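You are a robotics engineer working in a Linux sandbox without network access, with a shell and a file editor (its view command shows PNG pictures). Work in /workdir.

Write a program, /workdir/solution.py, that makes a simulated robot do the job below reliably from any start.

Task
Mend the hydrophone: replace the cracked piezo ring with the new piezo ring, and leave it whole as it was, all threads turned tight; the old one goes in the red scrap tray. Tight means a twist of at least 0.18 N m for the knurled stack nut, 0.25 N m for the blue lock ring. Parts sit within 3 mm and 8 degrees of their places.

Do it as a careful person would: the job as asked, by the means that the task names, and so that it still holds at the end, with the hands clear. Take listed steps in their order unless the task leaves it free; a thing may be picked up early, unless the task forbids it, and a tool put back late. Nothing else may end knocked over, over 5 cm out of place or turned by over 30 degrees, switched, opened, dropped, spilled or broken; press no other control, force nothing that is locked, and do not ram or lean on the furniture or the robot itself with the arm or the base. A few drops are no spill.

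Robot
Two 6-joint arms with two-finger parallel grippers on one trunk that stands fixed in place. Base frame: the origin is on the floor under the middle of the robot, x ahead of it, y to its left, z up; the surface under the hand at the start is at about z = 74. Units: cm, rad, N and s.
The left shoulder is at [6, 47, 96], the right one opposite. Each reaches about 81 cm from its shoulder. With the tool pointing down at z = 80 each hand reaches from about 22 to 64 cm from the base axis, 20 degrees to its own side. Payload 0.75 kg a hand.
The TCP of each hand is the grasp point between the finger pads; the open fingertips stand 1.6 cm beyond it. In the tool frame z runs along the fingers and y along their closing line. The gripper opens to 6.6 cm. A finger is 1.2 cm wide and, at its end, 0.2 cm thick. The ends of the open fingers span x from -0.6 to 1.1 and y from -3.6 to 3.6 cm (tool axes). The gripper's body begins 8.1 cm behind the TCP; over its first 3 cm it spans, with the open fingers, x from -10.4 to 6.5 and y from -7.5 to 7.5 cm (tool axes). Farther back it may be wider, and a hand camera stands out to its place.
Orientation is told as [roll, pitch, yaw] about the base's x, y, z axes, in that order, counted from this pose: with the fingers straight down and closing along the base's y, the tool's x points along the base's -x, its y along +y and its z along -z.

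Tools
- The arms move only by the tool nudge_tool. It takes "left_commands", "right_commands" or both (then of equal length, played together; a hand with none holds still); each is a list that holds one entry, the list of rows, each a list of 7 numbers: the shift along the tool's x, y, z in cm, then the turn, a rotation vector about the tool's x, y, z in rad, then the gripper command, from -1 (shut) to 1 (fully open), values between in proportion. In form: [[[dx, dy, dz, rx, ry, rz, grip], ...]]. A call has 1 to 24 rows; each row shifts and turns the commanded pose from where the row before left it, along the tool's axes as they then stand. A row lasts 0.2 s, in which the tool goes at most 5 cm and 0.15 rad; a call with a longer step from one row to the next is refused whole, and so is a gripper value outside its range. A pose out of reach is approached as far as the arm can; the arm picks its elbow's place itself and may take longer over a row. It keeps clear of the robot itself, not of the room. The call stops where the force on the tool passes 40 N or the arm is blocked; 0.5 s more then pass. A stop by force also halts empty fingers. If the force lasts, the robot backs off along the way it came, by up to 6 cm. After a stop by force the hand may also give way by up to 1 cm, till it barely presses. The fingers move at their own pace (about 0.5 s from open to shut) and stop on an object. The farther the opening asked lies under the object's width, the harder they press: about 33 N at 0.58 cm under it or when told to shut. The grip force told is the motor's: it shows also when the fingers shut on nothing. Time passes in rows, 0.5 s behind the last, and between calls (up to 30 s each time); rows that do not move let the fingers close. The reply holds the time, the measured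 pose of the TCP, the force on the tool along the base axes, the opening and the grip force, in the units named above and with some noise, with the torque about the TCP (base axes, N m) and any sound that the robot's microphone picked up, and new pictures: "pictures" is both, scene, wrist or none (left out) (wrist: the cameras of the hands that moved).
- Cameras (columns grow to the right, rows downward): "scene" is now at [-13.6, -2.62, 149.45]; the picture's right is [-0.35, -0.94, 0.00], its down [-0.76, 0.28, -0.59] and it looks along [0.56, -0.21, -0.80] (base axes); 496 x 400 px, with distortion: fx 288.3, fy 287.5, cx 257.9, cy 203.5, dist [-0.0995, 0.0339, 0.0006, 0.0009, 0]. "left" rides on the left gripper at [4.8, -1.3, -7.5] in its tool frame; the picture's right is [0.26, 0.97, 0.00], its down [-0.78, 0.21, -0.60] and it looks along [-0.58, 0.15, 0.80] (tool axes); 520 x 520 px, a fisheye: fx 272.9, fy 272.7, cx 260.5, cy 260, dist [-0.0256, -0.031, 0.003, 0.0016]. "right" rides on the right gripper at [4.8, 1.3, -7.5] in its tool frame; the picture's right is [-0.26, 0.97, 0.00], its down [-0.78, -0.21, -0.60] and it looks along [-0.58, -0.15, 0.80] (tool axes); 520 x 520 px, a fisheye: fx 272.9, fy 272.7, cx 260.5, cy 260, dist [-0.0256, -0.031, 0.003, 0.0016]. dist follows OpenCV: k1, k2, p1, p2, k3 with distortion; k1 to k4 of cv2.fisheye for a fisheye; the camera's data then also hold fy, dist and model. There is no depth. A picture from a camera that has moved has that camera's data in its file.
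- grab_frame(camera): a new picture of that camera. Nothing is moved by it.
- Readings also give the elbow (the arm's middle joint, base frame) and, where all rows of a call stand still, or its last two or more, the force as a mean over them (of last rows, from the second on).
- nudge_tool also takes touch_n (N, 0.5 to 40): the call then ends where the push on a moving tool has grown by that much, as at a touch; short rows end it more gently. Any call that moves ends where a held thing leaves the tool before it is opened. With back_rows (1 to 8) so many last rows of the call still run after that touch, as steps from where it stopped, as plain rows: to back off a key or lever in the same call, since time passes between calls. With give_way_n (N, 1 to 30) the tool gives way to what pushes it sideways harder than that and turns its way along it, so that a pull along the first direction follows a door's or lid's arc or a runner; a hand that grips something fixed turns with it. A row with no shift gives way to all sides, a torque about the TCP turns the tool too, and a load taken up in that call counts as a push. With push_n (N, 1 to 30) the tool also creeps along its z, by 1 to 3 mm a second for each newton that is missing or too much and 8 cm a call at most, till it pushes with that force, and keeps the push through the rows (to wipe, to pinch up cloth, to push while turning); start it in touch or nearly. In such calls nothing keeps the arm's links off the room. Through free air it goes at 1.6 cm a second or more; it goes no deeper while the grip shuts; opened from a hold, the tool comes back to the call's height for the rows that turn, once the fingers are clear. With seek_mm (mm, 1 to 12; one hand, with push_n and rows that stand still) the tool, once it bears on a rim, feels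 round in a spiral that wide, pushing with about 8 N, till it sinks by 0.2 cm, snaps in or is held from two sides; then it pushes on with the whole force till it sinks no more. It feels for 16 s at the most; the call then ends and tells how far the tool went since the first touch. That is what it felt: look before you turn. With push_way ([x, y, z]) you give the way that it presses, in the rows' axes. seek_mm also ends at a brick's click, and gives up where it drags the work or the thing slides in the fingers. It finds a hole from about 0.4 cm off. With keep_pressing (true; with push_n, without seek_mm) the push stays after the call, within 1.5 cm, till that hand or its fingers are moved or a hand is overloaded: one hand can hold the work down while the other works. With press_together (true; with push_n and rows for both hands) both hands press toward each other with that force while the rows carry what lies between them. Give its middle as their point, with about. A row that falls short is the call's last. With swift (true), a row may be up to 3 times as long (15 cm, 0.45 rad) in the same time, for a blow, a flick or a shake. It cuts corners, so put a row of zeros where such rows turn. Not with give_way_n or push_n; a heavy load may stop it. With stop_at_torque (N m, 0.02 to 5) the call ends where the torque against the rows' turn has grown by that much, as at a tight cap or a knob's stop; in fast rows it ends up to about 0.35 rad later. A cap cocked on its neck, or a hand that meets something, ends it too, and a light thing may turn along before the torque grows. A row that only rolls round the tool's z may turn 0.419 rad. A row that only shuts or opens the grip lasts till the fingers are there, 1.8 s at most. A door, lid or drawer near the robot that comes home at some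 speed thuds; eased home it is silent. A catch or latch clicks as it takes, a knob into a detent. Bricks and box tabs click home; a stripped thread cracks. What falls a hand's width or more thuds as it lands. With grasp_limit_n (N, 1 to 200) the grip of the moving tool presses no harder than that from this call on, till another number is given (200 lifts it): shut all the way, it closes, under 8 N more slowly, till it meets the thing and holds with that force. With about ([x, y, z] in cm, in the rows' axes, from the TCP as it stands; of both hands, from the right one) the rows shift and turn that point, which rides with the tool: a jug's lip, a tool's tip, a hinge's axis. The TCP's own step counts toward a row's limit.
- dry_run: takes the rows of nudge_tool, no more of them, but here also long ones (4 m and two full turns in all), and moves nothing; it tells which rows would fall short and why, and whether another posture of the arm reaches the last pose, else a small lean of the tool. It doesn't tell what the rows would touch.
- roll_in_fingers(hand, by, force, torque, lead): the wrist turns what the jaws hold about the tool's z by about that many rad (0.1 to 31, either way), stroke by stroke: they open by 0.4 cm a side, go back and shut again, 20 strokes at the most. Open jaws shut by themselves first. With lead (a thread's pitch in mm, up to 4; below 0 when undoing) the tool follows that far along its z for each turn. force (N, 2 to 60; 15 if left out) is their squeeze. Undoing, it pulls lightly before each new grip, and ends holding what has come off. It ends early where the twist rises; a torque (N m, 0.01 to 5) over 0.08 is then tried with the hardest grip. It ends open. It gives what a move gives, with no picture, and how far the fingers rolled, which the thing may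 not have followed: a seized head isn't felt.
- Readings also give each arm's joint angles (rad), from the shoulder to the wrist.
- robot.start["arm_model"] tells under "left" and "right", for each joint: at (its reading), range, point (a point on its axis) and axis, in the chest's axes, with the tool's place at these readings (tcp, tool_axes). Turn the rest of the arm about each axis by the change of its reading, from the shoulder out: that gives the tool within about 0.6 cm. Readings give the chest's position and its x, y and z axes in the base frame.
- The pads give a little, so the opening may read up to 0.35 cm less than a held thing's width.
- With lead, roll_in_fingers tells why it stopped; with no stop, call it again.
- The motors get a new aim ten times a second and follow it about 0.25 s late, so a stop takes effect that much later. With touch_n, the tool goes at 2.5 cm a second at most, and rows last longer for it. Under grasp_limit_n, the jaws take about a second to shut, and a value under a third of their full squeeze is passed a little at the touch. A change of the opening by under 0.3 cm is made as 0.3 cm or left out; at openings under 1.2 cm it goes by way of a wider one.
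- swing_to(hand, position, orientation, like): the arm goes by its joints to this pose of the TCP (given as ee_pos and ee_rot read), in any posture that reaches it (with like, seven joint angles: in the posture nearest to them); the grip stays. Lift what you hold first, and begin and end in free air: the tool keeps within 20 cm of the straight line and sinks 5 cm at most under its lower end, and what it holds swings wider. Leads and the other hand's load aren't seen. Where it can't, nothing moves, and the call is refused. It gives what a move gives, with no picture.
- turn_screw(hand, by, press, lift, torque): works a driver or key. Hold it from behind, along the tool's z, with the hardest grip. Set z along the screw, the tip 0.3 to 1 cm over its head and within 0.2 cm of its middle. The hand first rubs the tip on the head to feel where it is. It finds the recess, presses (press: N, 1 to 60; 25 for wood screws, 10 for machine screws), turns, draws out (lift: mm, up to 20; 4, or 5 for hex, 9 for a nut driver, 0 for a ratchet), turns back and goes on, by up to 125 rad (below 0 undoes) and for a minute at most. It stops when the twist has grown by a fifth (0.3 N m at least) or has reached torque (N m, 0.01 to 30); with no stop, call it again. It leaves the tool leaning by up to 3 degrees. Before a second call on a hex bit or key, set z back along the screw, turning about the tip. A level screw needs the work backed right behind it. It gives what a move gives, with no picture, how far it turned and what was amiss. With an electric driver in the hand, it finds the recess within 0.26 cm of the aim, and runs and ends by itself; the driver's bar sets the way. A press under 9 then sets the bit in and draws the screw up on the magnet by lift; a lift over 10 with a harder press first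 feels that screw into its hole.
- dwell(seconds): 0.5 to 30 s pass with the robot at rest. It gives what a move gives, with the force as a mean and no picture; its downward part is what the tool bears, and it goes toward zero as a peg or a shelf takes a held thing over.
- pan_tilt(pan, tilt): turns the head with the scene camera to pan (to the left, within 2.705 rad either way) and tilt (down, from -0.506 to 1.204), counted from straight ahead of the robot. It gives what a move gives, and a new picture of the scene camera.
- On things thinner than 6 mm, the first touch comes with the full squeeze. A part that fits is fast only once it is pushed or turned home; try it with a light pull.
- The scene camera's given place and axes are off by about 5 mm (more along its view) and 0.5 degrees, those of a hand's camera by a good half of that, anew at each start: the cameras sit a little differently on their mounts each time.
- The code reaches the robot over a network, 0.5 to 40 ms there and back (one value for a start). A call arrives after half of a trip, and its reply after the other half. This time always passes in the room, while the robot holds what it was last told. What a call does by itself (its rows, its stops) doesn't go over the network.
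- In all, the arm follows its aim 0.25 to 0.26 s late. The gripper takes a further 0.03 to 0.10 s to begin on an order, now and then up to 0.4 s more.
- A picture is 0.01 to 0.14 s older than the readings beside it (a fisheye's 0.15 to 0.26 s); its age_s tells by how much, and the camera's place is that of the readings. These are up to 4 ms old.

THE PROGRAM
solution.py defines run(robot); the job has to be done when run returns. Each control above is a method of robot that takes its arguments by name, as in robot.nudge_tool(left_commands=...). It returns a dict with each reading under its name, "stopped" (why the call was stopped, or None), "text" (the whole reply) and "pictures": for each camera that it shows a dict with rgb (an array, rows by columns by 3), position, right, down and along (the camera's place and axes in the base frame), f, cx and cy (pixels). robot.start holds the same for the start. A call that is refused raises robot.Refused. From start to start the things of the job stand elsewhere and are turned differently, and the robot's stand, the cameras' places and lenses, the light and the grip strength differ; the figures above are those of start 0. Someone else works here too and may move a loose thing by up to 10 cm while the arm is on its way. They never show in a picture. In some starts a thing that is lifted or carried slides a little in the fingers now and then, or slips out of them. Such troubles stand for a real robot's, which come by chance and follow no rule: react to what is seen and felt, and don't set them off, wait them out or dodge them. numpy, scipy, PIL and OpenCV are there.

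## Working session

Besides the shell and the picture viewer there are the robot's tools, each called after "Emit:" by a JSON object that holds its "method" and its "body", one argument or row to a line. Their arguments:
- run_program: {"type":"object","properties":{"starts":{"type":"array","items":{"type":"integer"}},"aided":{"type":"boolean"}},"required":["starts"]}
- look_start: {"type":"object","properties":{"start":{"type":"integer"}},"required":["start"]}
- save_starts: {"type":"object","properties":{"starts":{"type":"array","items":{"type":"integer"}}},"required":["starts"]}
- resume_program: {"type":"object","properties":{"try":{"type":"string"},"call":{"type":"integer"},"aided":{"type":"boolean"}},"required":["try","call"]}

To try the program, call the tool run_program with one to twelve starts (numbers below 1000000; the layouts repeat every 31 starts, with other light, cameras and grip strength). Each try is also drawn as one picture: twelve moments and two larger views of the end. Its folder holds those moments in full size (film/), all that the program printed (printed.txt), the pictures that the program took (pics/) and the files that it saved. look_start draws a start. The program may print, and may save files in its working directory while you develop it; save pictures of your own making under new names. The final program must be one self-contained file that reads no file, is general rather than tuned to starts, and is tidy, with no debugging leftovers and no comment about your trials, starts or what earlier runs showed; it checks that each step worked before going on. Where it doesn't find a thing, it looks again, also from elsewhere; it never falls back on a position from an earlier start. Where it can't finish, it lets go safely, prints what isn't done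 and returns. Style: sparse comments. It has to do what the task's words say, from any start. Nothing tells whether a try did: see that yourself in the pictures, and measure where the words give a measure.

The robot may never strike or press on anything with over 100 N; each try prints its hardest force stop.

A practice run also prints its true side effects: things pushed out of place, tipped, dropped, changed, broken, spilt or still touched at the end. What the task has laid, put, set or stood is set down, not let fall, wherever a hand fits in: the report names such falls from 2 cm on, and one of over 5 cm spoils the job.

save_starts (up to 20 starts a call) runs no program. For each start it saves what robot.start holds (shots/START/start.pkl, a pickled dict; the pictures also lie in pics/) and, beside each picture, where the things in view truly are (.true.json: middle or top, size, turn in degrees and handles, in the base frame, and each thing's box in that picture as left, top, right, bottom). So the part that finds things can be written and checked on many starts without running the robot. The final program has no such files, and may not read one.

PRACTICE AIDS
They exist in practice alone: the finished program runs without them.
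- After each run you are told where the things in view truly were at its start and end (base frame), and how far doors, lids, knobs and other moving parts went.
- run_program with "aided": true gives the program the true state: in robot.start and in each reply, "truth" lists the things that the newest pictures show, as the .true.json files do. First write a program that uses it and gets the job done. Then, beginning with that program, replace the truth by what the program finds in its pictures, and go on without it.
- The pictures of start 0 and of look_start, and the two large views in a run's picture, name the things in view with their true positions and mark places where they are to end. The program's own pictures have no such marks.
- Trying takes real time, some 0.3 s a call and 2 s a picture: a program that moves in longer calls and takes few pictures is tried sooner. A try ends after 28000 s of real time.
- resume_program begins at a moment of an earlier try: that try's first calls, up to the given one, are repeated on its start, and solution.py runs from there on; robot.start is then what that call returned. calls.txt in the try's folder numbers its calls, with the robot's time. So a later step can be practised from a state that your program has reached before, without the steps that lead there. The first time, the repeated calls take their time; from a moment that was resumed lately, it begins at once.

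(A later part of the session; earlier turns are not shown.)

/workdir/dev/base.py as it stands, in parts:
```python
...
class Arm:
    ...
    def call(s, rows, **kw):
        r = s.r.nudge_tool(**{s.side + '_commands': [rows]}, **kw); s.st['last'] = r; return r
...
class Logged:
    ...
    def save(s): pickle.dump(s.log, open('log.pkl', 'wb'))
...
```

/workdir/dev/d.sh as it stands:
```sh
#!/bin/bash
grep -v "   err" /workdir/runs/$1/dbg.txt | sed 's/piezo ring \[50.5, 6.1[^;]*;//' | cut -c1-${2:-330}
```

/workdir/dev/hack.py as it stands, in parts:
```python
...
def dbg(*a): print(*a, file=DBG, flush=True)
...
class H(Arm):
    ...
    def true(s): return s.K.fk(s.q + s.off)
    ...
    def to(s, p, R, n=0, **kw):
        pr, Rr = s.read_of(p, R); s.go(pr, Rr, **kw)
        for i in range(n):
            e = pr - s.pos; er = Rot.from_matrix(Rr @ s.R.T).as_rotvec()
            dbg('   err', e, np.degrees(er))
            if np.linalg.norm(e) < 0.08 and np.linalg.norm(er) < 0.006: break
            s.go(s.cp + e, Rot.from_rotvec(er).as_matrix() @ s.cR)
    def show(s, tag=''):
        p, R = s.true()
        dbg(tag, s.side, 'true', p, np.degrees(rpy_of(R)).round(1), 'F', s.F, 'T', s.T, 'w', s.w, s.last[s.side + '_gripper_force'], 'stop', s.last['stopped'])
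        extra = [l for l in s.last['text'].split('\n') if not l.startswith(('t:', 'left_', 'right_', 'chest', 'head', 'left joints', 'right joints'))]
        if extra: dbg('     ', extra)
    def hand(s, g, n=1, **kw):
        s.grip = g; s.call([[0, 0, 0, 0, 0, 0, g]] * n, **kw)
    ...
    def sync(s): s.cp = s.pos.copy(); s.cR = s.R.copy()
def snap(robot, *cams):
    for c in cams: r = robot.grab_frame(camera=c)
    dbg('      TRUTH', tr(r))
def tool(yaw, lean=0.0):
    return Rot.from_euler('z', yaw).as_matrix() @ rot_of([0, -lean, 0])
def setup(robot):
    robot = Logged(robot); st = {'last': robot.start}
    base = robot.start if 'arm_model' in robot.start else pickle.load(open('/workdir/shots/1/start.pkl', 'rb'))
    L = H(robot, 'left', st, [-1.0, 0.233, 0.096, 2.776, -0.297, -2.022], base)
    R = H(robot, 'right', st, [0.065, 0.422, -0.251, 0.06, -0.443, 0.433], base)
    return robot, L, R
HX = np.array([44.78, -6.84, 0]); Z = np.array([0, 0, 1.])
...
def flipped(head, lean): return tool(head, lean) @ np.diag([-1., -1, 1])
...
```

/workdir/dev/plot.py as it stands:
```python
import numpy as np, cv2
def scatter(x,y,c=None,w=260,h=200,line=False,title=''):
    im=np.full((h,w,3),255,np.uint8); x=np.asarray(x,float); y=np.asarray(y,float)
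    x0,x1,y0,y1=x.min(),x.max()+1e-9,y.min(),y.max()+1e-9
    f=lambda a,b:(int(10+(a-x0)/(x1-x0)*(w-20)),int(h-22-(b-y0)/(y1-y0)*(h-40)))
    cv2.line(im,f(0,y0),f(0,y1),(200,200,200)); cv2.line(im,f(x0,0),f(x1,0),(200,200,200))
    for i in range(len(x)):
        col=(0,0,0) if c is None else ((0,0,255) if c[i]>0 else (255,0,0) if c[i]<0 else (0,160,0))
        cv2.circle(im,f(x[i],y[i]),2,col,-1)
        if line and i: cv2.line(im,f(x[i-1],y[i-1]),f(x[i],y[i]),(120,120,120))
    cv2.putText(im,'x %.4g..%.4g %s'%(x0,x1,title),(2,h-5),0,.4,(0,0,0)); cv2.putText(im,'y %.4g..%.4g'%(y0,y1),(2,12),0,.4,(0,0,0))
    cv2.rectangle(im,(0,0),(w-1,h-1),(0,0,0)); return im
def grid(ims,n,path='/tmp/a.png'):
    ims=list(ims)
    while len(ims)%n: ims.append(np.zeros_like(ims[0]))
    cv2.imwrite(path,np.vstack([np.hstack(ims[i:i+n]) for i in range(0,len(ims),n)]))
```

```bash
cd /workdir; ls; ls dev runs; dev/d.sh 012_start1 400
```

```text
dev
pics
runs
shots
solution.py
start0
dev:
an1.py
an2.py
an3.py
an4.py
an5.py
an6.py
an7.py
ba.py
base.py
d.sh
e1.py
e2.py
e3.py
e4.py
e5.py
e6.py
e7.py
e8.py
hack.py
lg.py
pics.py
plot.py

runs:
002_start1
003_start1
004_start1
004_start4
006_start1
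007_start1
008_start1
009_start1
010_start1
011_start1
012_start1
 left true [ 40.846 -12.885  77.068] [  0.   44.7 147.8] F [-1.9  1.8  2.7] T [ 0.    0.   -0.17] w 3.3 0.6 stop None
      TRUTH hydrophone body [43.2, -14.8, 79.5] y57.0 t0 [5.2, 6.7, 11.0];  yellow guard cage [43.8, -15.2, 82.7] y57.0 t0 [4.8, 4.8, 7.8]; black hydrophone cap [43.8, -15.2, 82.3] y57.0 t0 [3.7, 3.7, 7.0]; blue lock ring [43.8, -15.2, 78.9] y57.0 t0 [5.7, 5.7, 1.4]
closed left true [ 40.839 -12.89   77.19 ] [  0.1  44.6 147.9] F [-2.1  3.6  3.5] T [ 0.   -0.05  0.07] w 0.0 25.2 stop None
      TRUTH hydrophone body [43.7, -15.1, 79.5] y57.0 t0 [5.2, 6.7, 11.0];  yellow guard cage [44.3, -15.5, 82.7] y57.0 t0 [4.8, 4.8, 7.8]; black hydrophone cap [44.3, -15.5, 82.3] y57.0 t0 [3.7, 3.7, 7.0]; blue lock ring [44.3, -15.5, 78.9] y57.0 t0 [5.7, 5.7, 1.4]
yaw 148
dry every row is in reach
yaw 118
dry every row is in reach
yaw 100
dry every row is in reach
yaw 58
dry every row is in reach
yaw -2
dry every row is in reach
yaw -32
dry every row is in reach
yaw -62
dry every row is in reach
```

```bash
cd /workdir; cat dev/base.py; cat dev/hack.py; cat dev/e8.py
```

```text
import numpy as np, cv2, pickle, json
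from scipy.spatial.transform import Rotation as Rot
np.set_printoptions(precision=3, suppress=True, linewidth=200)
R0 = np.diag([-1., 1., -1.])
def rot_of(rpy): return Rot.from_euler('xyz', rpy).as_matrix() @ R0
def rpy_of(R): return Rot.from_matrix(R @ R0.T).as_euler('xyz')
class Arm:
    def __init__(s, robot, side, st):
        s.r, s.side, s.st = robot, side, st
        s.cp = s.pos.copy(); s.cR = s.R.copy(); s.grip = 1.0
    @property
    def last(s): return s.st['last']
    @property
    def pos(s): return np.array(s.last[s.side + '_ee_pos'], float)
    @property
    def R(s): return rot_of(s.last[s.side + '_ee_rot'])
    @property
    def F(s): return np.array(s.last[s.side + '_wrist_force'], float)
    @property
    def T(s): return np.array(s.last[s.side + '_ft_torque'], float)
    @property
    def w(s): return s.last[s.side + '_grip_width']
    def rows(s, p, R, step=3.0, turn=0.14, n=None):
        p = np.array(p, float)
        rv = Rot.from_matrix(s.cR.T @ R).as_rotvec()
        n = n or max(1, int(np.ceil(max(np.linalg.norm(p - s.cp) / step, np.linalg.norm(rv) / turn))))
        out = []; Rc = s.cR.copy(); d = (p - s.cp) / n
        for i in range(n):
            out.append([*(Rc.T @ d), *(rv / n), s.grip]); Rc = Rc @ Rot.from_rotvec(rv / n).as_matrix()
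        return [[float(x) for x in r] for r in out]
    def call(s, rows, **kw):
        r = s.r.nudge_tool(**{s.side + '_commands': [rows]}, **kw); s.st['last'] = r; return r
    def go(s, p, R=None, step=3.0, turn=0.14, n=None, **kw):
        R = s.cR if R is None else R
        rows = s.rows(p, R, step, turn, n)
        for i in range(0, len(rows), 24):
            r = s.call(rows[i:i + 24], **(kw if i + 24 >= len(rows) else {k: v for k, v in kw.items() if k != 'pictures'}))
        s.cp = np.array(p, float); s.cR = R
        return r
    def show(s, tag=''):
        print(tag, s.side, 'cmd', s.cp, rpy_of(s.cR), 'pos', s.pos, rpy_of(s.R), 'F', s.F, 'T', s.T, 'w', s.w, s.last[s.side + '_gripper_force'], 'stop', s.last['stopped'])
def truth(r):
    return {t['name']: t for t in r.get('truth', []) if 'centre' in t}
class Kin:
    def __init__(s, start, side):
        m = start['arm_model'][side]
        s.idx = [i for i, a in enumerate(m['axis']) if np.linalg.norm(a) > 0.5]
        C = np.array(start['chest axes'], float).T; c = np.array(start['chest position'], float)
        s.q0 = np.array(m['at'])[s.idx]
        s.pt = np.array(m['point'])[s.idx] @ C.T + c
        ax = np.array(m['axis'])[s.idx] @ C.T; s.ax = ax / np.linalg.norm(ax, axis=1)[:, None]
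        s.tcp = C @ np.array(m['tcp']) + c
        s.Rt = Rot.from_matrix(C @ np.array(m['tool_axes']).T).as_matrix()
        s.lim = np.array(m['range'])[s.idx]
    def fk(s, q, jac=False):
        R = np.eye(3); t = np.zeros(3); A = []; P = []
        for a, p, d in zip(s.ax, s.pt, q - s.q0):
            A.append(R @ a); P.append(R @ p + t)
            Q = cv2.Rodrigues(a * d)[0]
            t = R @ (p - Q @ p) + t; R = R @ Q
        p = R @ s.tcp + t; Rt = R @ s.Rt
        if not jac: return p, Rt
        A = np.array(A); P = np.array(P)
        return p, Rt, np.vstack([np.cross(A, p - P).T, A.T]), P
    def ik(s, p, R, q):
        q = np.array(q, float); W = np.array([1, 1, 1, 30, 30, 30.])
        for _ in range(60):
            pp, RR, J, _ = s.fk(q, True)
            e = np.r_[p - pp, Rot.from_matrix(R @ RR.T).as_rotvec()] * W
            if np.linalg.norm(e) < 1e-4: break
            Jw = J * W[:, None]
            dq = np.linalg.solve(Jw.T @ Jw + 0.05 * np.eye(6), Jw.T @ e)
            q = q + dq * min(1, 0.3 / np.abs(dq).max())
        return q, np.linalg.norm(e)
class Logged:
    def __init__(s, robot):
        s._r = robot; s.start = robot.start; s.Refused = robot.Refused; s.log = [('start', {}, robot.start)]
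    def __getattr__(s, name):
        f = getattr(s._r, name)
        def g(**kw):
            r = f(**kw); s.log.append((name, kw, r)); return r
        return g
    def save(s): pickle.dump(s.log, open('log.pkl', 'wb'))
class Cam:
    def __init__(s, pic):
        s.rgb = pic['rgb']; s.p = np.array(pic['position'], float)
        s.R = Rot.from_matrix(np.array([pic['right'], pic['down'], pic['along']], float).T).as_matrix()
        s.f = np.array([pic['f'], pic.get('fy', pic['f'])]); s.c = np.array([pic['cx'], pic['cy']])
        s.k = np.array(pic['dist'], float); s.fish = pic['model'] == 'fisheye'
    def pix(s, X):
        X = np.asarray(X, float)
        if s.fish:
            r = np.hypot(X[..., 0], X[..., 1]) + 1e-12; t = np.arctan2(r, X[..., 2]); t2 = t * t; k = s.k
            d = t * (1 + t2 * (k[0] + t2 * (k[1] + t2 * (k[2] + t2 * k[3]))))
            return X[..., :2] * (d / r)[..., None] * s.f + s.c
        x, y = X[..., 0] / X[..., 2], X[..., 1] / X[..., 2]; r2 = x * x + y * y; k = s.k
        g = 1 + r2 * (k[0] + r2 * (k[1] + r2 * k[4]))
        return np.stack([x * g + 2 * k[2] * x * y + k[3] * (r2 + 2 * x * x), y * g + k[2] * (r2 + 2 * y * y) + 2 * k[3] * x * y], -1) * s.f + s.c
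    def project(s, X): return s.pix((np.asarray(X, float) - s.p) @ s.R)
    def dirs(s, uv):
        m = (np.asarray(uv, float) - s.c) / s.f; k = s.k
        if s.fish:
            d = np.hypot(m[..., 0], m[..., 1]) + 1e-12; t = d.copy()
            for _ in range(12):
                t2 = t * t; t = np.minimum(d / (1 + t2 * (k[0] + t2 * (k[1] + t2 * (k[2] + t2 * k[3])))), 1.5)
            return np.concatenate([m * (np.sin(t) / d)[..., None], np.cos(t)[..., None]], -1)
        X = np.concatenate([m, np.ones_like(m[..., :1])], -1)
        for _ in range(12): X[..., :2] += m - (s.pix(X) - s.c) / s.f
        return X / np.linalg.norm(X, axis=-1, keepdims=True)
    def rays(s, uv): return s.dirs(uv) @ s.R.T
    def on_plane(s, uv, z):
        d = s.rays(uv); return s.p + d * ((z - s.p[2]) / d[..., 2])[..., None]
DBG = open('dbg.txt', 'w')
def dbg(*a): print(*a, file=DBG, flush=True)
def tr(r):
    return '; '.join('%s %s y%s t%s %s' % (t['name'], t['centre'], t['yaw'], t['tilt'], t['size']) for t in r.get('truth', []) if 'centre' in t and not any(k in t['name'] for k in ('jack', 'micro', 'pink', 'weight', 'leaflet', 'tray')))
class H(Arm):
    def __init__(s, robot, side, st, off, base):
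        Arm.__init__(s, robot, side, st); s.K = Kin(base, side); s.off = np.radians(off)
    @property
    def q(s): return np.array(s.last[s.side + '_joint angles'])[s.K.idx]
    def true(s): return s.K.fk(s.q + s.off)
    def read_of(s, p, R): return s.K.fk(s.K.ik(np.array(p, float), R, s.q + s.off)[0] - s.off)
    def to(s, p, R, n=0, **kw):
        pr, Rr = s.read_of(p, R); s.go(pr, Rr, **kw)
        for i in range(n):
            e = pr - s.pos; er = Rot.from_matrix(Rr @ s.R.T).as_rotvec()
            dbg('   err', e, np.degrees(er))
            if np.linalg.norm(e) < 0.08 and np.linalg.norm(er) < 0.006: break
            s.go(s.cp + e, Rot.from_rotvec(er).as_matrix() @ s.cR)
    def show(s, tag=''):
        p, R = s.true()
        dbg(tag, s.side, 'true', p, np.degrees(rpy_of(R)).round(1), 'F', s.F, 'T', s.T, 'w', s.w, s.last[s.side + '_gripper_force'], 'stop', s.last['stopped'])
        extra = [l for l in s.last['text'].split('\n') if not l.startswith(('t:', 'left_', 'right_', 'chest', 'head', 'left joints', 'right joints'))]
        if extra: dbg('     ', extra)
    def hand(s, g, n=1, **kw):
        s.grip = g; s.call([[0, 0, 0, 0, 0, 0, g]] * n, **kw)
    def roll(s, **kw):
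        s.st['last'] = s.r.roll_in_fingers(hand=s.side, **kw); s.show('roll %s' % kw)
    def sync(s): s.cp = s.pos.copy(); s.cR = s.R.copy()
def snap(robot, *cams):
    for c in cams: r = robot.grab_frame(camera=c)
    dbg('      TRUTH', tr(r))
def tool(yaw, lean=0.0):
    return Rot.from_euler('z', yaw).as_matrix() @ rot_of([0, -lean, 0])
def setup(robot):
    robot = Logged(robot); st = {'last': robot.start}
    base = robot.start if 'arm_model' in robot.start else pickle.load(open('/workdir/shots/1/start.pkl', 'rb'))
    L = H(robot, 'left', st, [-1.0, 0.233, 0.096, 2.776, -0.297, -2.022], base)
    R = H(robot, 'right', st, [0.065, 0.422, -0.251, 0.06, -0.443, 0.433], base)
    return robot, L, R
HX = np.array([44.78, -6.84, 0]); Z = np.array([0, 0, 1.])
ST = np.array([44., -15, 0]); HEAD = np.radians(-32); HD = np.array([np.cos(HEAD), np.sin(HEAD), 0])
def flipped(head, lean): return tool(head, lean) @ np.diag([-1., -1, 1])
def swing(a, p, Rh, q0):
    q, e = a.K.ik(p, Rh, np.array(q0, float)); dbg('swing q', q, e)
    pr, Rr = a.K.fk(q - a.off)
    a.st['last'] = a.r.swing_to(hand=a.side, position=list(pr), orientation=list(rpy_of(Rr)), like=list(np.insert(q, 2, 0)))
    a.cp, a.cR = pr, Rr; a.show('swing')
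HY = np.array([43.8, -14.85, 0])
def dry(a, poses):
    cp, cR = a.cp, a.cR; rows = []
    for p, R in poses:
        pr, Rr = a.read_of(p, R); rows += a.rows(pr, Rr, n=1); a.cp, a.cR = pr, Rr
    a.cp, a.cR = cp, cR
    r = a.r.dry_run(**{a.side + '_commands': [rows]}); dbg('dry', r['text'][:400].replace('\n', ' | '))
def run(robot):
    robot, L, R = setup(robot)
    try:
        st = L.st; st['last'] = robot.dwell(seconds=0.5); L.sync(); R.sync(); L.grip = 0.0
        Rh = flipped(HEAD, np.radians(44)); p = ST - 4.0 * HD + 76.8 * Z - 0.25 * Rh[:, 1]
        L.to(p - 1.5 * Rh[:, 2], Rh, n=1, step=0.7); L.to(p, Rh, n=2, step=0.5); L.show(); snap(robot, 'left')
        L.hand(-1); L.show('closed'); snap(robot, 'left')
        for y in (148, 118, 100, 58, -2, -32, -62):
            yy = np.radians(y); dbg('yaw', y)
            dry(R, [(HY + 96 * Z, tool(1.0)), (HY + 95 * Z, tool(yy))] + [(HY + z * Z, tool(yy)) for z in (90, 86, 84, 82, 81, 80, 79.3)])
    finally:
        robot.save()
```

```bash
cd /workdir; ls runs/012_start1 runs/012_start1/*/ | head -50; cat dev/pics.py; python3 dev/pics.py 012_start1 "[0,1]" 2
```

```text
runs/012_start1:
calls.txt
dbg.txt
film
film.png
log.pkl
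pics
printed.txt
solution.py

runs/012_start1/film/:
00_0s.png
01_5s.png
02_5s.png
03_10s.png
04_17s.png
05_22s.png
06_22s.png
07_27s.png
08_34s.png
09_39s.png
10_39s.png
11_43s.png

runs/012_start1/pics/:
040_left.json
040_left.png
042_left.json
042_left.png
import sys; sys.path.insert(0,'/workdir/dev')
from base import *
from plot import *
run=sys.argv[1]
log=pickle.load(open(f'/workdir/runs/{run}/log.pkl','rb'))
P=[(i,c,p) for i,(n,k,r) in enumerate(log) if i for c,p in r.get('pictures',{}).items()]
sel=eval(sys.argv[2]) if len(sys.argv)>2 else range(len(P))
n=int(sys.argv[3]) if len(sys.argv)>3 else 4
box=eval(sys.argv[4]) if len(sys.argv)>4 else (0,520,0,520)
size=int(sys.argv[5]) if len(sys.argv)>5 else 400
ims=[]
for k in sel:
    i,c,p=P[k]; im=cv2.rotate(p['rgb'][box[0]:box[1],box[2]:box[3],::-1],cv2.ROTATE_180) if c!='scene' else p['rgb'][:,:,::-1]
    im=cv2.resize(im,(size,size*(box[1]-box[0])//(box[3]-box[2])),interpolation=cv2.INTER_CUBIC); cv2.putText(im,f'{k} #{i} {c}',(2,14),0,.5,(0,255,255)); ims.append(im)
print(len(P),'pictures'); grid(ims,n)
2 pictures
```

```bash
cd /workdir; python3 dev/pics.py 012_start1 "[0,1]" 2 "(0,520,0,520)" 700; cp /tmp/a.png /tmp/b.png
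```

```text
2 pictures
```

View /tmp/b.png

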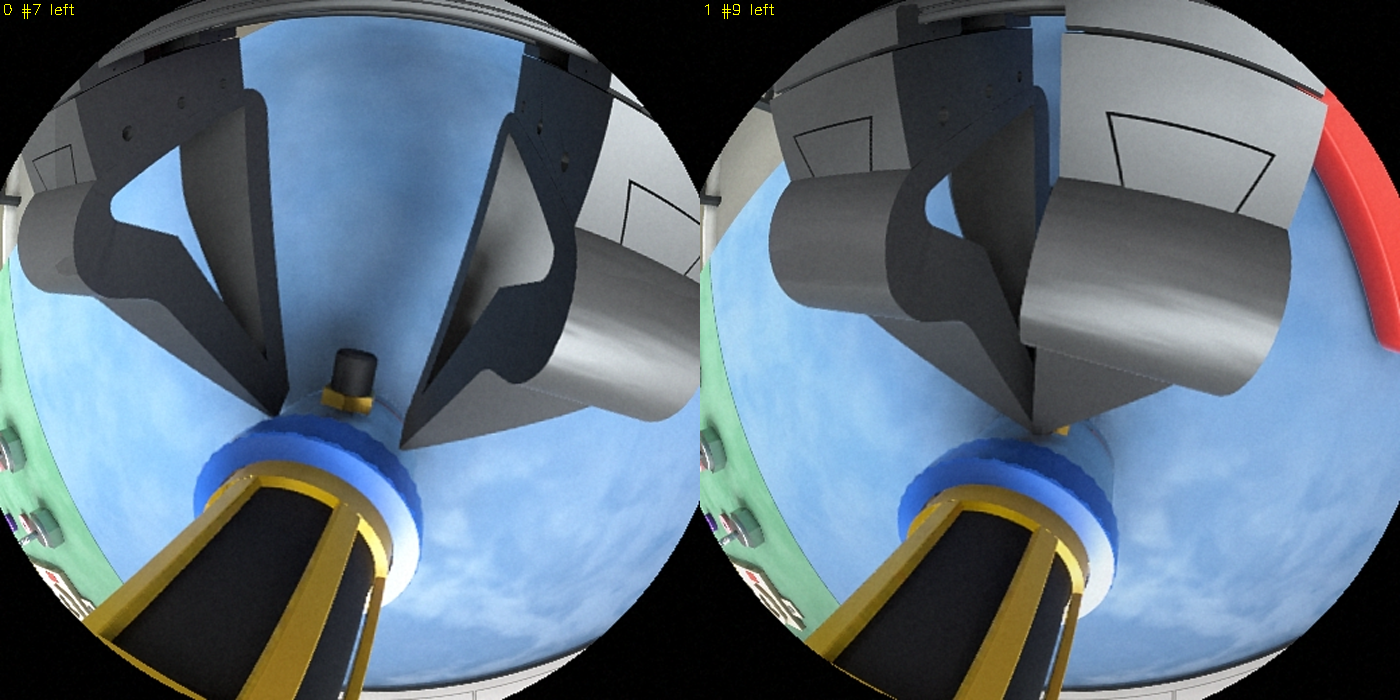

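View /workdir/runs/012_start1/film.png

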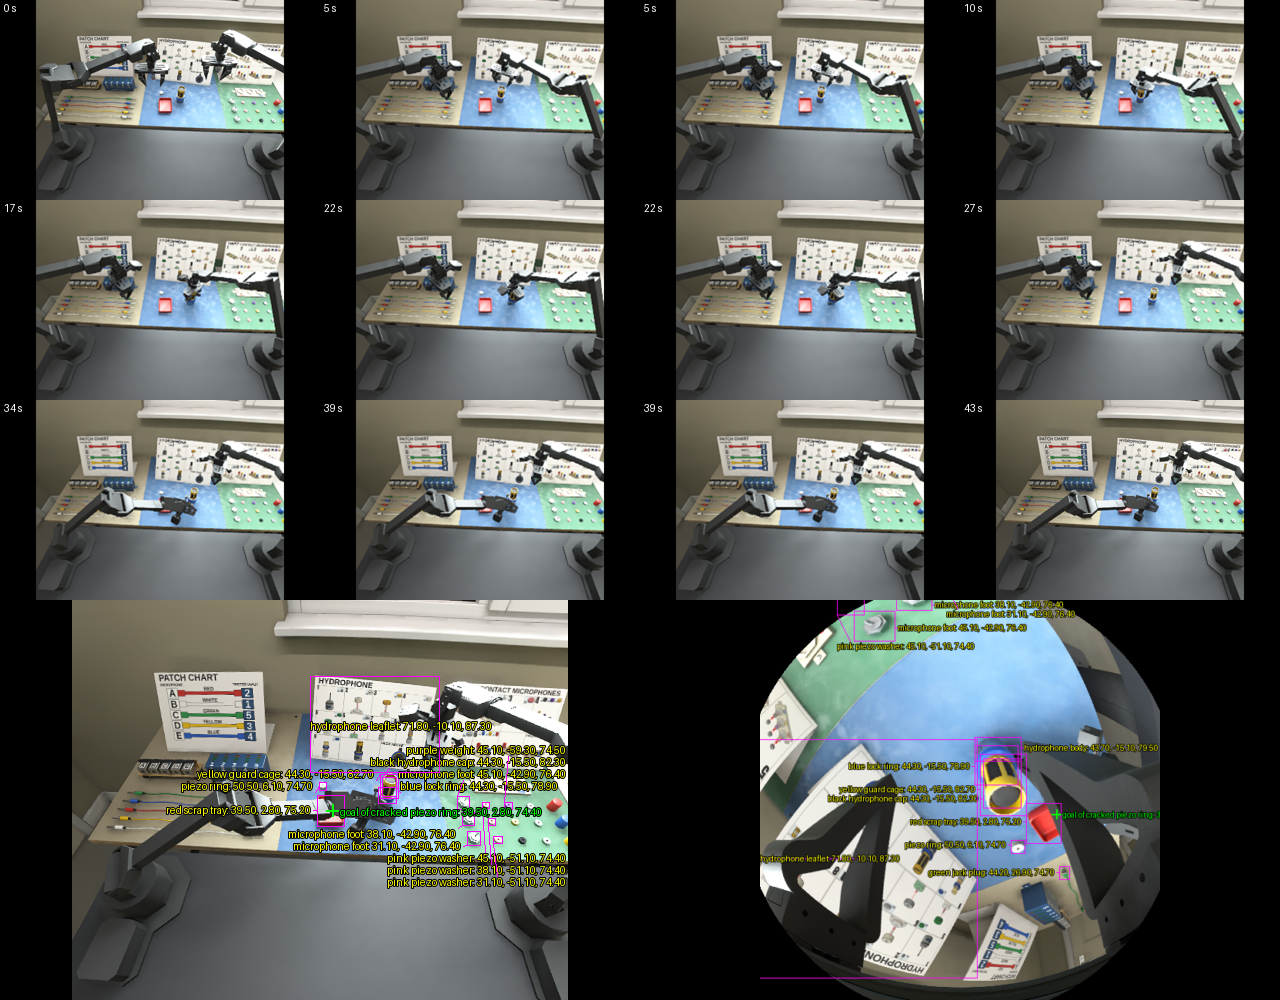

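```bash
cd /workdir; tail -22 runs/012_start1/calls.txt | cut -c1-150
cat > dev/e9.py <<'E'
def run(robot):
    robot, L, R = setup(robot)
    try:
        st = L.st; st['last'] = robot.dwell(seconds=0.5); L.sync(); R.sync(); L.grip = -1.0
        L.hand(0.0); C = np.array([44.3, -15.5, 0])
        Rh = flipped(HEAD, np.radians(44)); p = C - 4.7 * HD + 75.7 * Z - 0.25 * Rh[:, 1]
        L.to(p, Rh, n=2, step=0.5); L.show(); snap(robot, 'left', 'right')
        L.hand(-1); L.show('closed'); snap(robot, 'left', 'right')
    finally:
        robot.save()
E
cat dev/base.py dev/hack.py dev/e9.py > solution.py
```

```text
20 30.7 s swing_to
21 31.6 s nudge_tool
22 33.6 s nudge_tool
23 34.5 s nudge_tool
24 35.2 s nudge_tool
25 35.9 s nudge_tool
26 36.9 s dwell
27 38.1 s nudge_tool
28 38.8 s nudge_tool
29 39.9 s nudge_tool
30 41.0 s nudge_tool
31 41.7 s nudge_tool
32 41.8 s grab_frame
33 42.9 s nudge_tool
34 42.9 s grab_frame
35 43.0 s dry_run
36 43.0 s dry_run
37 43.0 s dry_run
38 43.1 s dry_run
39 43.1 s dry_run
40 43.2 s dry_run
41 43.2 s dry_run
```

Emit:
{"method": "resume_program", "body": {
  "try": "012_start1",
  "call": 34,
  "aided": true
}}

```text
start 1: the program ran to its end; ended at 50 s after 10 calls; force stops 0; side effects: hy body is still touched; picture: runs/013_start1/film.png
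truly, at the start (base frame, cm): hydrophone body middle [45.4, -7.0, 79.5], turned -87.0 degrees; piezo ring middle [50.5, 6.1, 74.7], turned 87.0 degrees; yellow guard cage middle [44.7, -7.0, 82.7], turned -87.0 degrees; black hydrophone cap middle [44.7, -7.0, 82.3], turned -87.0 degrees; blue lock ring middle [44.7, -7.0, 78.9], turned -87.0 degrees; red scrap tray top [39.5, 2.8, 74.4], turned -177.0 degrees; red scrap tray middle [39.5, 2.8, 75.2], turned -177.0 degrees; yellow jack plug middle [33.1, 26.9, 74.7], turned 177.0 degrees; red jack plug middle [36.8, 26.9, 74.7], turned 177.0 degrees; white jack plug middle [29.4, 26.9, 74.7], turned 177.0 degrees; blue jack plug middle [40.5, 26.9, 74.7], turned 177.0 degrees; green jack plug middle [44.2, 26.9, 74.7], turned 177.0 degrees; microphone foot middle [38.1, -42.9, 76.4], turned -105.0 degrees; microphone foot middle [31.1, -42.9, 76.4], turned -80.0 degrees; microphone foot middle [45.1, -42.9, 76.4], turned -65.0 degrees; hydrophone leaflet middle [71.8, -10.1, 87.3], turned -97.0 degrees
truly, at the end (base frame, cm): hydrophone body middle [43.8, -15.0, 79.5], turned 54.0 degrees; piezo ring middle [50.5, 6.1, 74.7], turned 87.0 degrees; yellow guard cage middle [44.4, -15.4, 82.7], turned 54.0 degrees; black hydrophone cap middle [44.4, -15.4, 82.3], turned 54.0 degrees; blue lock ring middle [44.4, -15.4, 78.9], turned 54.0 degrees; red scrap tray top [39.5, 2.8, 74.4], turned -177.0 degrees; red scrap tray middle [39.5, 2.8, 75.2], turned -177.0 degrees; microphone foot middle [45.1, -42.9, 76.4], turned -65.0 degrees; microphone foot middle [38.1, -42.9, 76.4], turned -105.0 degrees; microphone foot middle [31.1, -42.9, 76.4], turned -80.0 degrees; hydrophone leaflet middle [71.8, -10.1,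 87.3], turned -97.0 degrees; pink piezo washer middle [45.1, -51.1, 74.4], turned -90.0 degrees; pink piezo washer middle [38.1, -51.1, 74.4], turned -90.0 degrees; pink piezo washer middle [31.1, -51.1, 74.4], turned -90.0 degrees; green jack plug middle [44.2, 26.9, 74.7], turned 177.0 degrees; purple weight middle [45.1, -59.3, 74.5], turned -90.0 degrees
```

```bash
cd /workdir; dev/d.sh 013_start1 220; python3 dev/pics.py 013_start1 "[0,2]" 2 "(0,520,0,520)" 600
```

```text
 left true [ 40.71  -12.413  74.998] [ -0.6  43.8 147.8] F [ 3.8 -8.9 -4.3] T [-0.05  0.05 -0.08] w 3.3 0.1 stop None
      TRUTH hydrophone body [43.7, -15.1, 79.5] y57.0 t0 [5.2, 6.7, 11.0];  yellow guard cage [44.3, -15.5, 82.7] y57.0 t0 [4.8, 4.8, 7.8]; black hydrophone cap [44.3, -15.5, 82.3] y57.0 t0 [3.7, 3.7, 7.0]; blue lock rin
closed left true [ 40.666 -12.46   75.103] [ -0.6  43.9 147.7] F [  5.1 -11.7  -0.4] T [0.18 0.01 0.02] w 1.1 33.0 stop None
      TRUTH hydrophone body [43.8, -15.0, 79.5] y54.0 t0 [5.2, 6.7, 11.0];  yellow guard cage [44.4, -15.4, 82.7] y54.0 t0 [4.8, 4.8, 7.8]; black hydrophone cap [44.4, -15.4, 82.3] y54.0 t0 [3.7, 3.7, 7.0]; blue lock rin
4 pictures
```

View /tmp/a.png

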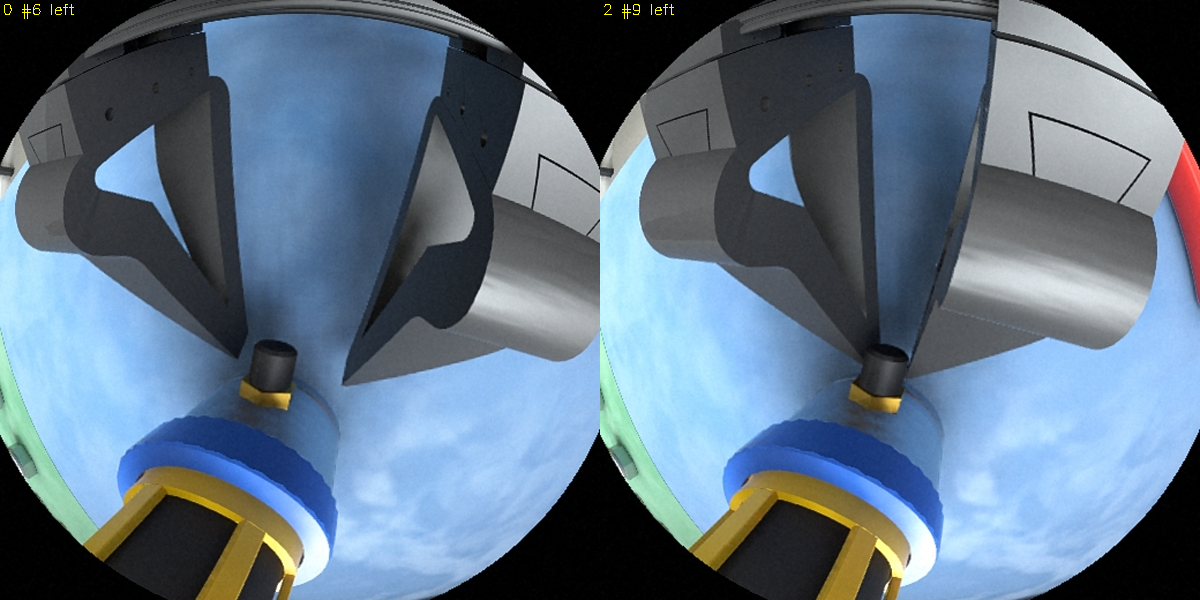

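```bash
cd /workdir; tail -3 runs/013_start1/calls.txt
cat > dev/e10.py <<'E'
def run(robot):
    robot, L, R = setup(robot)
    try:
        st = L.st; st['last'] = robot.dwell(seconds=0.5); L.sync(); R.sync(); L.grip = -1.0
        C = np.array([44.4, -15.4, 0]) + (HX - np.array([44.7, -7.0, 0]))
        y = np.radians(125)
        R.to(C + 96 * Z, tool(1.0)); R.to(C + 92 * Z, tool(y), n=1); R.show(); snap(robot, 'right')
        R.to(C + 83 * Z, tool(y), n=2, step=1.0); R.show(); R.to(C + 79.6 * Z, tool(y), n=1, step=0.7); R.show(); snap(robot, 'right')
        R.hand(-1); R.show('closed')
        for i in range(16):
            R.call([[0, 0, 0, 0, 0, -0.05, -1]]); R.show('t%d' % i); dbg('           L', L.F, L.T, L.true()[0])
        snap(robot, 'right', 'left')
    finally:
        robot.save()
E
cat dev/base.py dev/hack.py dev/e10.py > solution.py
```

```text
42 49.5 s nudge_tool
43 49.5 s grab_frame
44 49.5 s grab_frame
```

Emit:
{"method": "resume_program", "body": {
  "try": "013_start1",
  "call": 42,
  "aided": true
}}

```text
start 1: the program ran to its end; ended at 74 s after 30 calls; force stops 0; side effects: hy body is still touched; hy lock is still touched; picture: runs/014_start1/film.png
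truly, at the start (base frame, cm): hydrophone body middle [45.4, -7.0, 79.5], turned -87.0 degrees; piezo ring middle [50.5, 6.1, 74.7], turned 87.0 degrees; yellow guard cage middle [44.7, -7.0, 82.7], turned -87.0 degrees; black hydrophone cap middle [44.7, -7.0, 82.3], turned -87.0 degrees; blue lock ring middle [44.7, -7.0, 78.9], turned -87.0 degrees; red scrap tray top [39.5, 2.8, 74.4], turned -177.0 degrees; red scrap tray middle [39.5, 2.8, 75.2], turned -177.0 degrees; yellow jack plug middle [33.1, 26.9, 74.7], turned 177.0 degrees; red jack plug middle [36.8, 26.9, 74.7], turned 177.0 degrees; white jack plug middle [29.4, 26.9, 74.7], turned 177.0 degrees; blue jack plug middle [40.5, 26.9, 74.7], turned 177.0 degrees; green jack plug middle [44.2, 26.9, 74.7], turned 177.0 degrees; microphone foot middle [38.1, -42.9, 76.4], turned -105.0 degrees; microphone foot middle [31.1, -42.9, 76.4], turned -80.0 degrees; microphone foot middle [45.1, -42.9, 76.4], turned -65.0 degrees; hydrophone leaflet middle [71.8, -10.1, 87.3], turned -97.0 degrees
truly, at the end (base frame, cm): hydrophone body middle [43.5, -14.8, 79.5], turned 62.0 degrees; piezo ring middle [50.5, 6.1, 74.7], turned 87.0 degrees; yellow guard cage middle [44.1, -15.2, 82.7], turned 62.0 degrees; black hydrophone cap middle [44.1, -15.2, 82.3], turned 62.0 degrees; blue lock ring middle [44.1, -15.2, 78.9], turned 97.0 degrees; red scrap tray middle [39.5, 2.8, 75.2], turned -177.0 degrees; hydrophone leaflet middle [71.8, -10.1, 87.3], turned -97.0 degrees; microphone foot middle [45.1, -42.9, 76.4], turned -65.0 degrees; microphone foot middle [38.1, -42.9, 76.4], turned -105.0 degrees; microphone foot middle [31.1, -42.9, 76.4], turned -80.0 degrees; pink piezo washer middle [45.1,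 -51.1, 74.4], turned -90.0 degrees; pink piezo washer middle [38.1, -51.1, 74.4], turned -90.0 degrees; pink piezo washer middle [31.1, -51.1, 74.4], turned -90.0 degrees; green jack plug middle [44.2, 26.9, 74.7], turned 177.0 degrees; purple weight middle [45.1, -59.3, 74.5], turned -90.0 degrees; brass weight middle [38.1, -59.3, 74.5], turned -90.0 degrees
```

```bash
cd /workdir; dev/d.sh 014_start1 150; python3 dev/pics.py 014_start1 "[0,1,2,3]" 4 "(0,520,0,520)" 400
```

```text
 right true [ 44.575 -15.246  91.941] [ -0.1   0.  124.8] F [1.3 0.5 2.2] T [-0.05  0.07 -0.05] w 6.6 0.1 stop None
      TRUTH hydrophone body [43.8, -15.0, 79.5] y54.0 t0 [5.2, 6.7, 11.0];  yellow guard cage [44.4, -15.4, 82.7] y54.0 t0 [4.8, 4.8, 7.8]; black hydr
 right true [ 44.311 -15.435  82.694] [  0.5   0.  124.8] F [-3.5 -3.2  1.4] T [ 0.04 -0.05 -0.11] w 6.6 0.1 stop None
 right true [ 44.571 -15.414  79.651] [ -0.3   0.1 124.6] F [1.7 0.3 2.8] T [-0.06  0.04 -0.12] w 6.6 0.1 stop None
      TRUTH hydrophone body [43.8, -14.9, 79.5] y54.0 t0 [5.2, 6.7, 11.0];  yellow guard cage [44.4, -15.4, 82.7] y54.0 t0 [4.8, 4.8, 7.8]; black hydr
closed right true [ 44.606 -15.386  79.625] [ -0.4   0.1 124.8] F [2.  1.2 5.9] T [-0.19  0.25  0.02] w 5.6 32.4 stop None
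t0 right true [ 44.636 -15.361  79.626] [ -0.5   0.1 127.1] F [-0.4 -0.3  4.3] T [-0.12 -0.03 -0.27] w 5.58 32.4 stop None
           L [ 3.2 -6.5 -0.1] [ 0.08 -0.08 -0.08] [ 40.61  -12.346  74.937]
t1 right true [ 44.65  -15.284  79.626] [ -0.7  -0.  129.5] F [-0.3  1.   4.5] T [ 0.17 -0.09 -0.39] w 5.55 31.2 stop None
           L [ 2.  -2.5 -0.4] [-0.01  0.02 -0.02] [ 40.504 -12.359  74.92 ]
t2 right true [ 44.555 -15.273  79.603] [ -0.4  -0.2 132.5] F [-3.3 -1.5  3.3] T [ 0.17 -0.2  -0.35] w 5.55 31.0 stop None
           L [-0.1 -1.6 -0.3] [ 0.07 -0.06  0.02] [ 40.275 -12.459  74.909]
t3 right true [ 44.46  -15.222  79.603] [ -0.3  -0.2 134.9] F [-4.8 -2.3  2.6] T [ 0.18 -0.1  -0.39] w 5.55 31.0 stop None
           L [ 0.8 -3.6  0.4] [ 0.1  -0.04  0.04] [ 40.088 -12.562  74.902]
t4 right true [ 44.46  -15.222  79.603] [ -0.3  -0.2 137.9] F [-2.5 -1.5  3.5] T [ 0.12 -0.03 -0.33] w 5.55 30.8 stop None
           L [ 2.1 -3.4 -0.6] [ 0.05 -0.03 -0.01] [ 40.104 -12.601  75.038]
t5 right true [ 44.49  -15.197  79.603] [ -0.4  -0.1 141.3] F [-0.7  0.7  3.3] T [ 0.08  0.07 -0.26] w 5.55 31.5 stop None
           L [ 1.1 -2.4 -0.1] [ 0.02 -0.04 -0.04] [ 40.104 -12.601  75.038]
t6 right true [ 44.49  -15.198  79.603] [ -0.4  -0.1 144.4] F [-0.7  1.1  3.4] T [ 0.09  0.06 -0.17] w 5.55 31.2 stop None
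           L [ 1.9 -1.6 -0.3] [ 0.02 -0.02 -0.11] [ 40.104 -12.601  75.038]
t7 right true [ 44.49  -15.198  79.603] [ -0.4  -0.1 147. ] F [-0.9  1.3  4.1] T [ 0.13  0.1  -0.16] w 5.55 31.2 stop None
           L [ 1.2 -1.6  0.1] [-0.01  0.02 -0.14] [ 40.088 -12.562  74.902]
t8 right true [ 44.49  -15.198  79.603] [ -0.4  -0.1 150.1] F [-2.6 -0.4  2.4] T [ 0.13  0.04 -0.14] w 5.55 31.0 stop None
           L [ 0.9 -2.1  0.1] [ 0.01 -0.05 -0.11] [ 40.088 -12.562  74.902]
t9 right true [ 44.489 -15.199  79.603] [ -0.4  -0.  152.8] F [-2.8 -1.4  3.7] T [ 0.14 -0.02 -0.15] w 5.55 31.7 stop None
           L [ 1.1 -1.9  0.7] [-0.02 -0.02 -0.12] [ 40.088 -12.562  74.902]
t10 right true [ 44.518 -15.175  79.555] [ -0.4  -0.  155.8] F [-2.4 -1.9  4.5] T [ 0.1   0.04 -0.12] w 5.55 31.3 stop None
           L [ 0.4 -2.3 -0.4] [ 0.02 -0.01 -0.12] [ 40.088 -12.562  74.902]
t11 right true [ 44.517 -15.112  79.555] [ -0.5   0.  158.5] F [-0.4  0.4  5.7] T [ 0.08  0.04 -0.15] w 5.55 31.3 stop None
           L [ 1.2 -1.4  0.1] [-0.03  0.01 -0.13] [ 40.088 -12.562  74.902]
t12 right true [ 44.517 -15.112  79.555] [ -0.5   0.1 161.4] F [-1.2  0.6  5.6] T [ 0.09  0.12 -0.15] w 5.55 31.3 stop None
           L [ 1.8 -2.7  0.1] [ 0.   -0.01 -0.17] [ 40.088 -12.562  74.902]
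t13 right true [ 44.517 -15.113  79.555] [ -0.5   0.1 164.3] F [0.5 2.  5.8] T [ 0.03  0.1  -0.13] w 5.55 31.1 stop None
           L [ 1.2 -2.   0. ] [ 0.05 -0.01 -0.1 ] [ 40.088 -12.562  74.902]
t14 right true [ 44.548 -15.088  79.556] [ -0.6   0.2 167.3] F [0.2 1.1 5.9] T [ 0.04  0.07 -0.14] w 5.55 30.8 stop None
           L [ 1.7 -1.9 -0.8] [ 0.03 -0.02 -0.09] [ 40.088 -12.562  74.902]
t15 right true [ 44.493 -15.133  79.504] [ -0.5   0.1 170.1] F [0.8 1.5 6.6] T [ 0.04  0.08 -0.18] w 5.55 31.4 stop None
           L [ 1.1 -1.9  0.5] [-0.01  0.02 -0.15] [ 40.097 -12.525  74.891]
      TRUTH hydrophone body [43.5, -14.8, 79.5] y62.0 t0 [5.2, 6.7, 11.0];  yellow guard cage [44.1, -15.2, 82.7] y62.0 t0 [4.8, 4.8, 7.8]; black hydr
4 pictures
```

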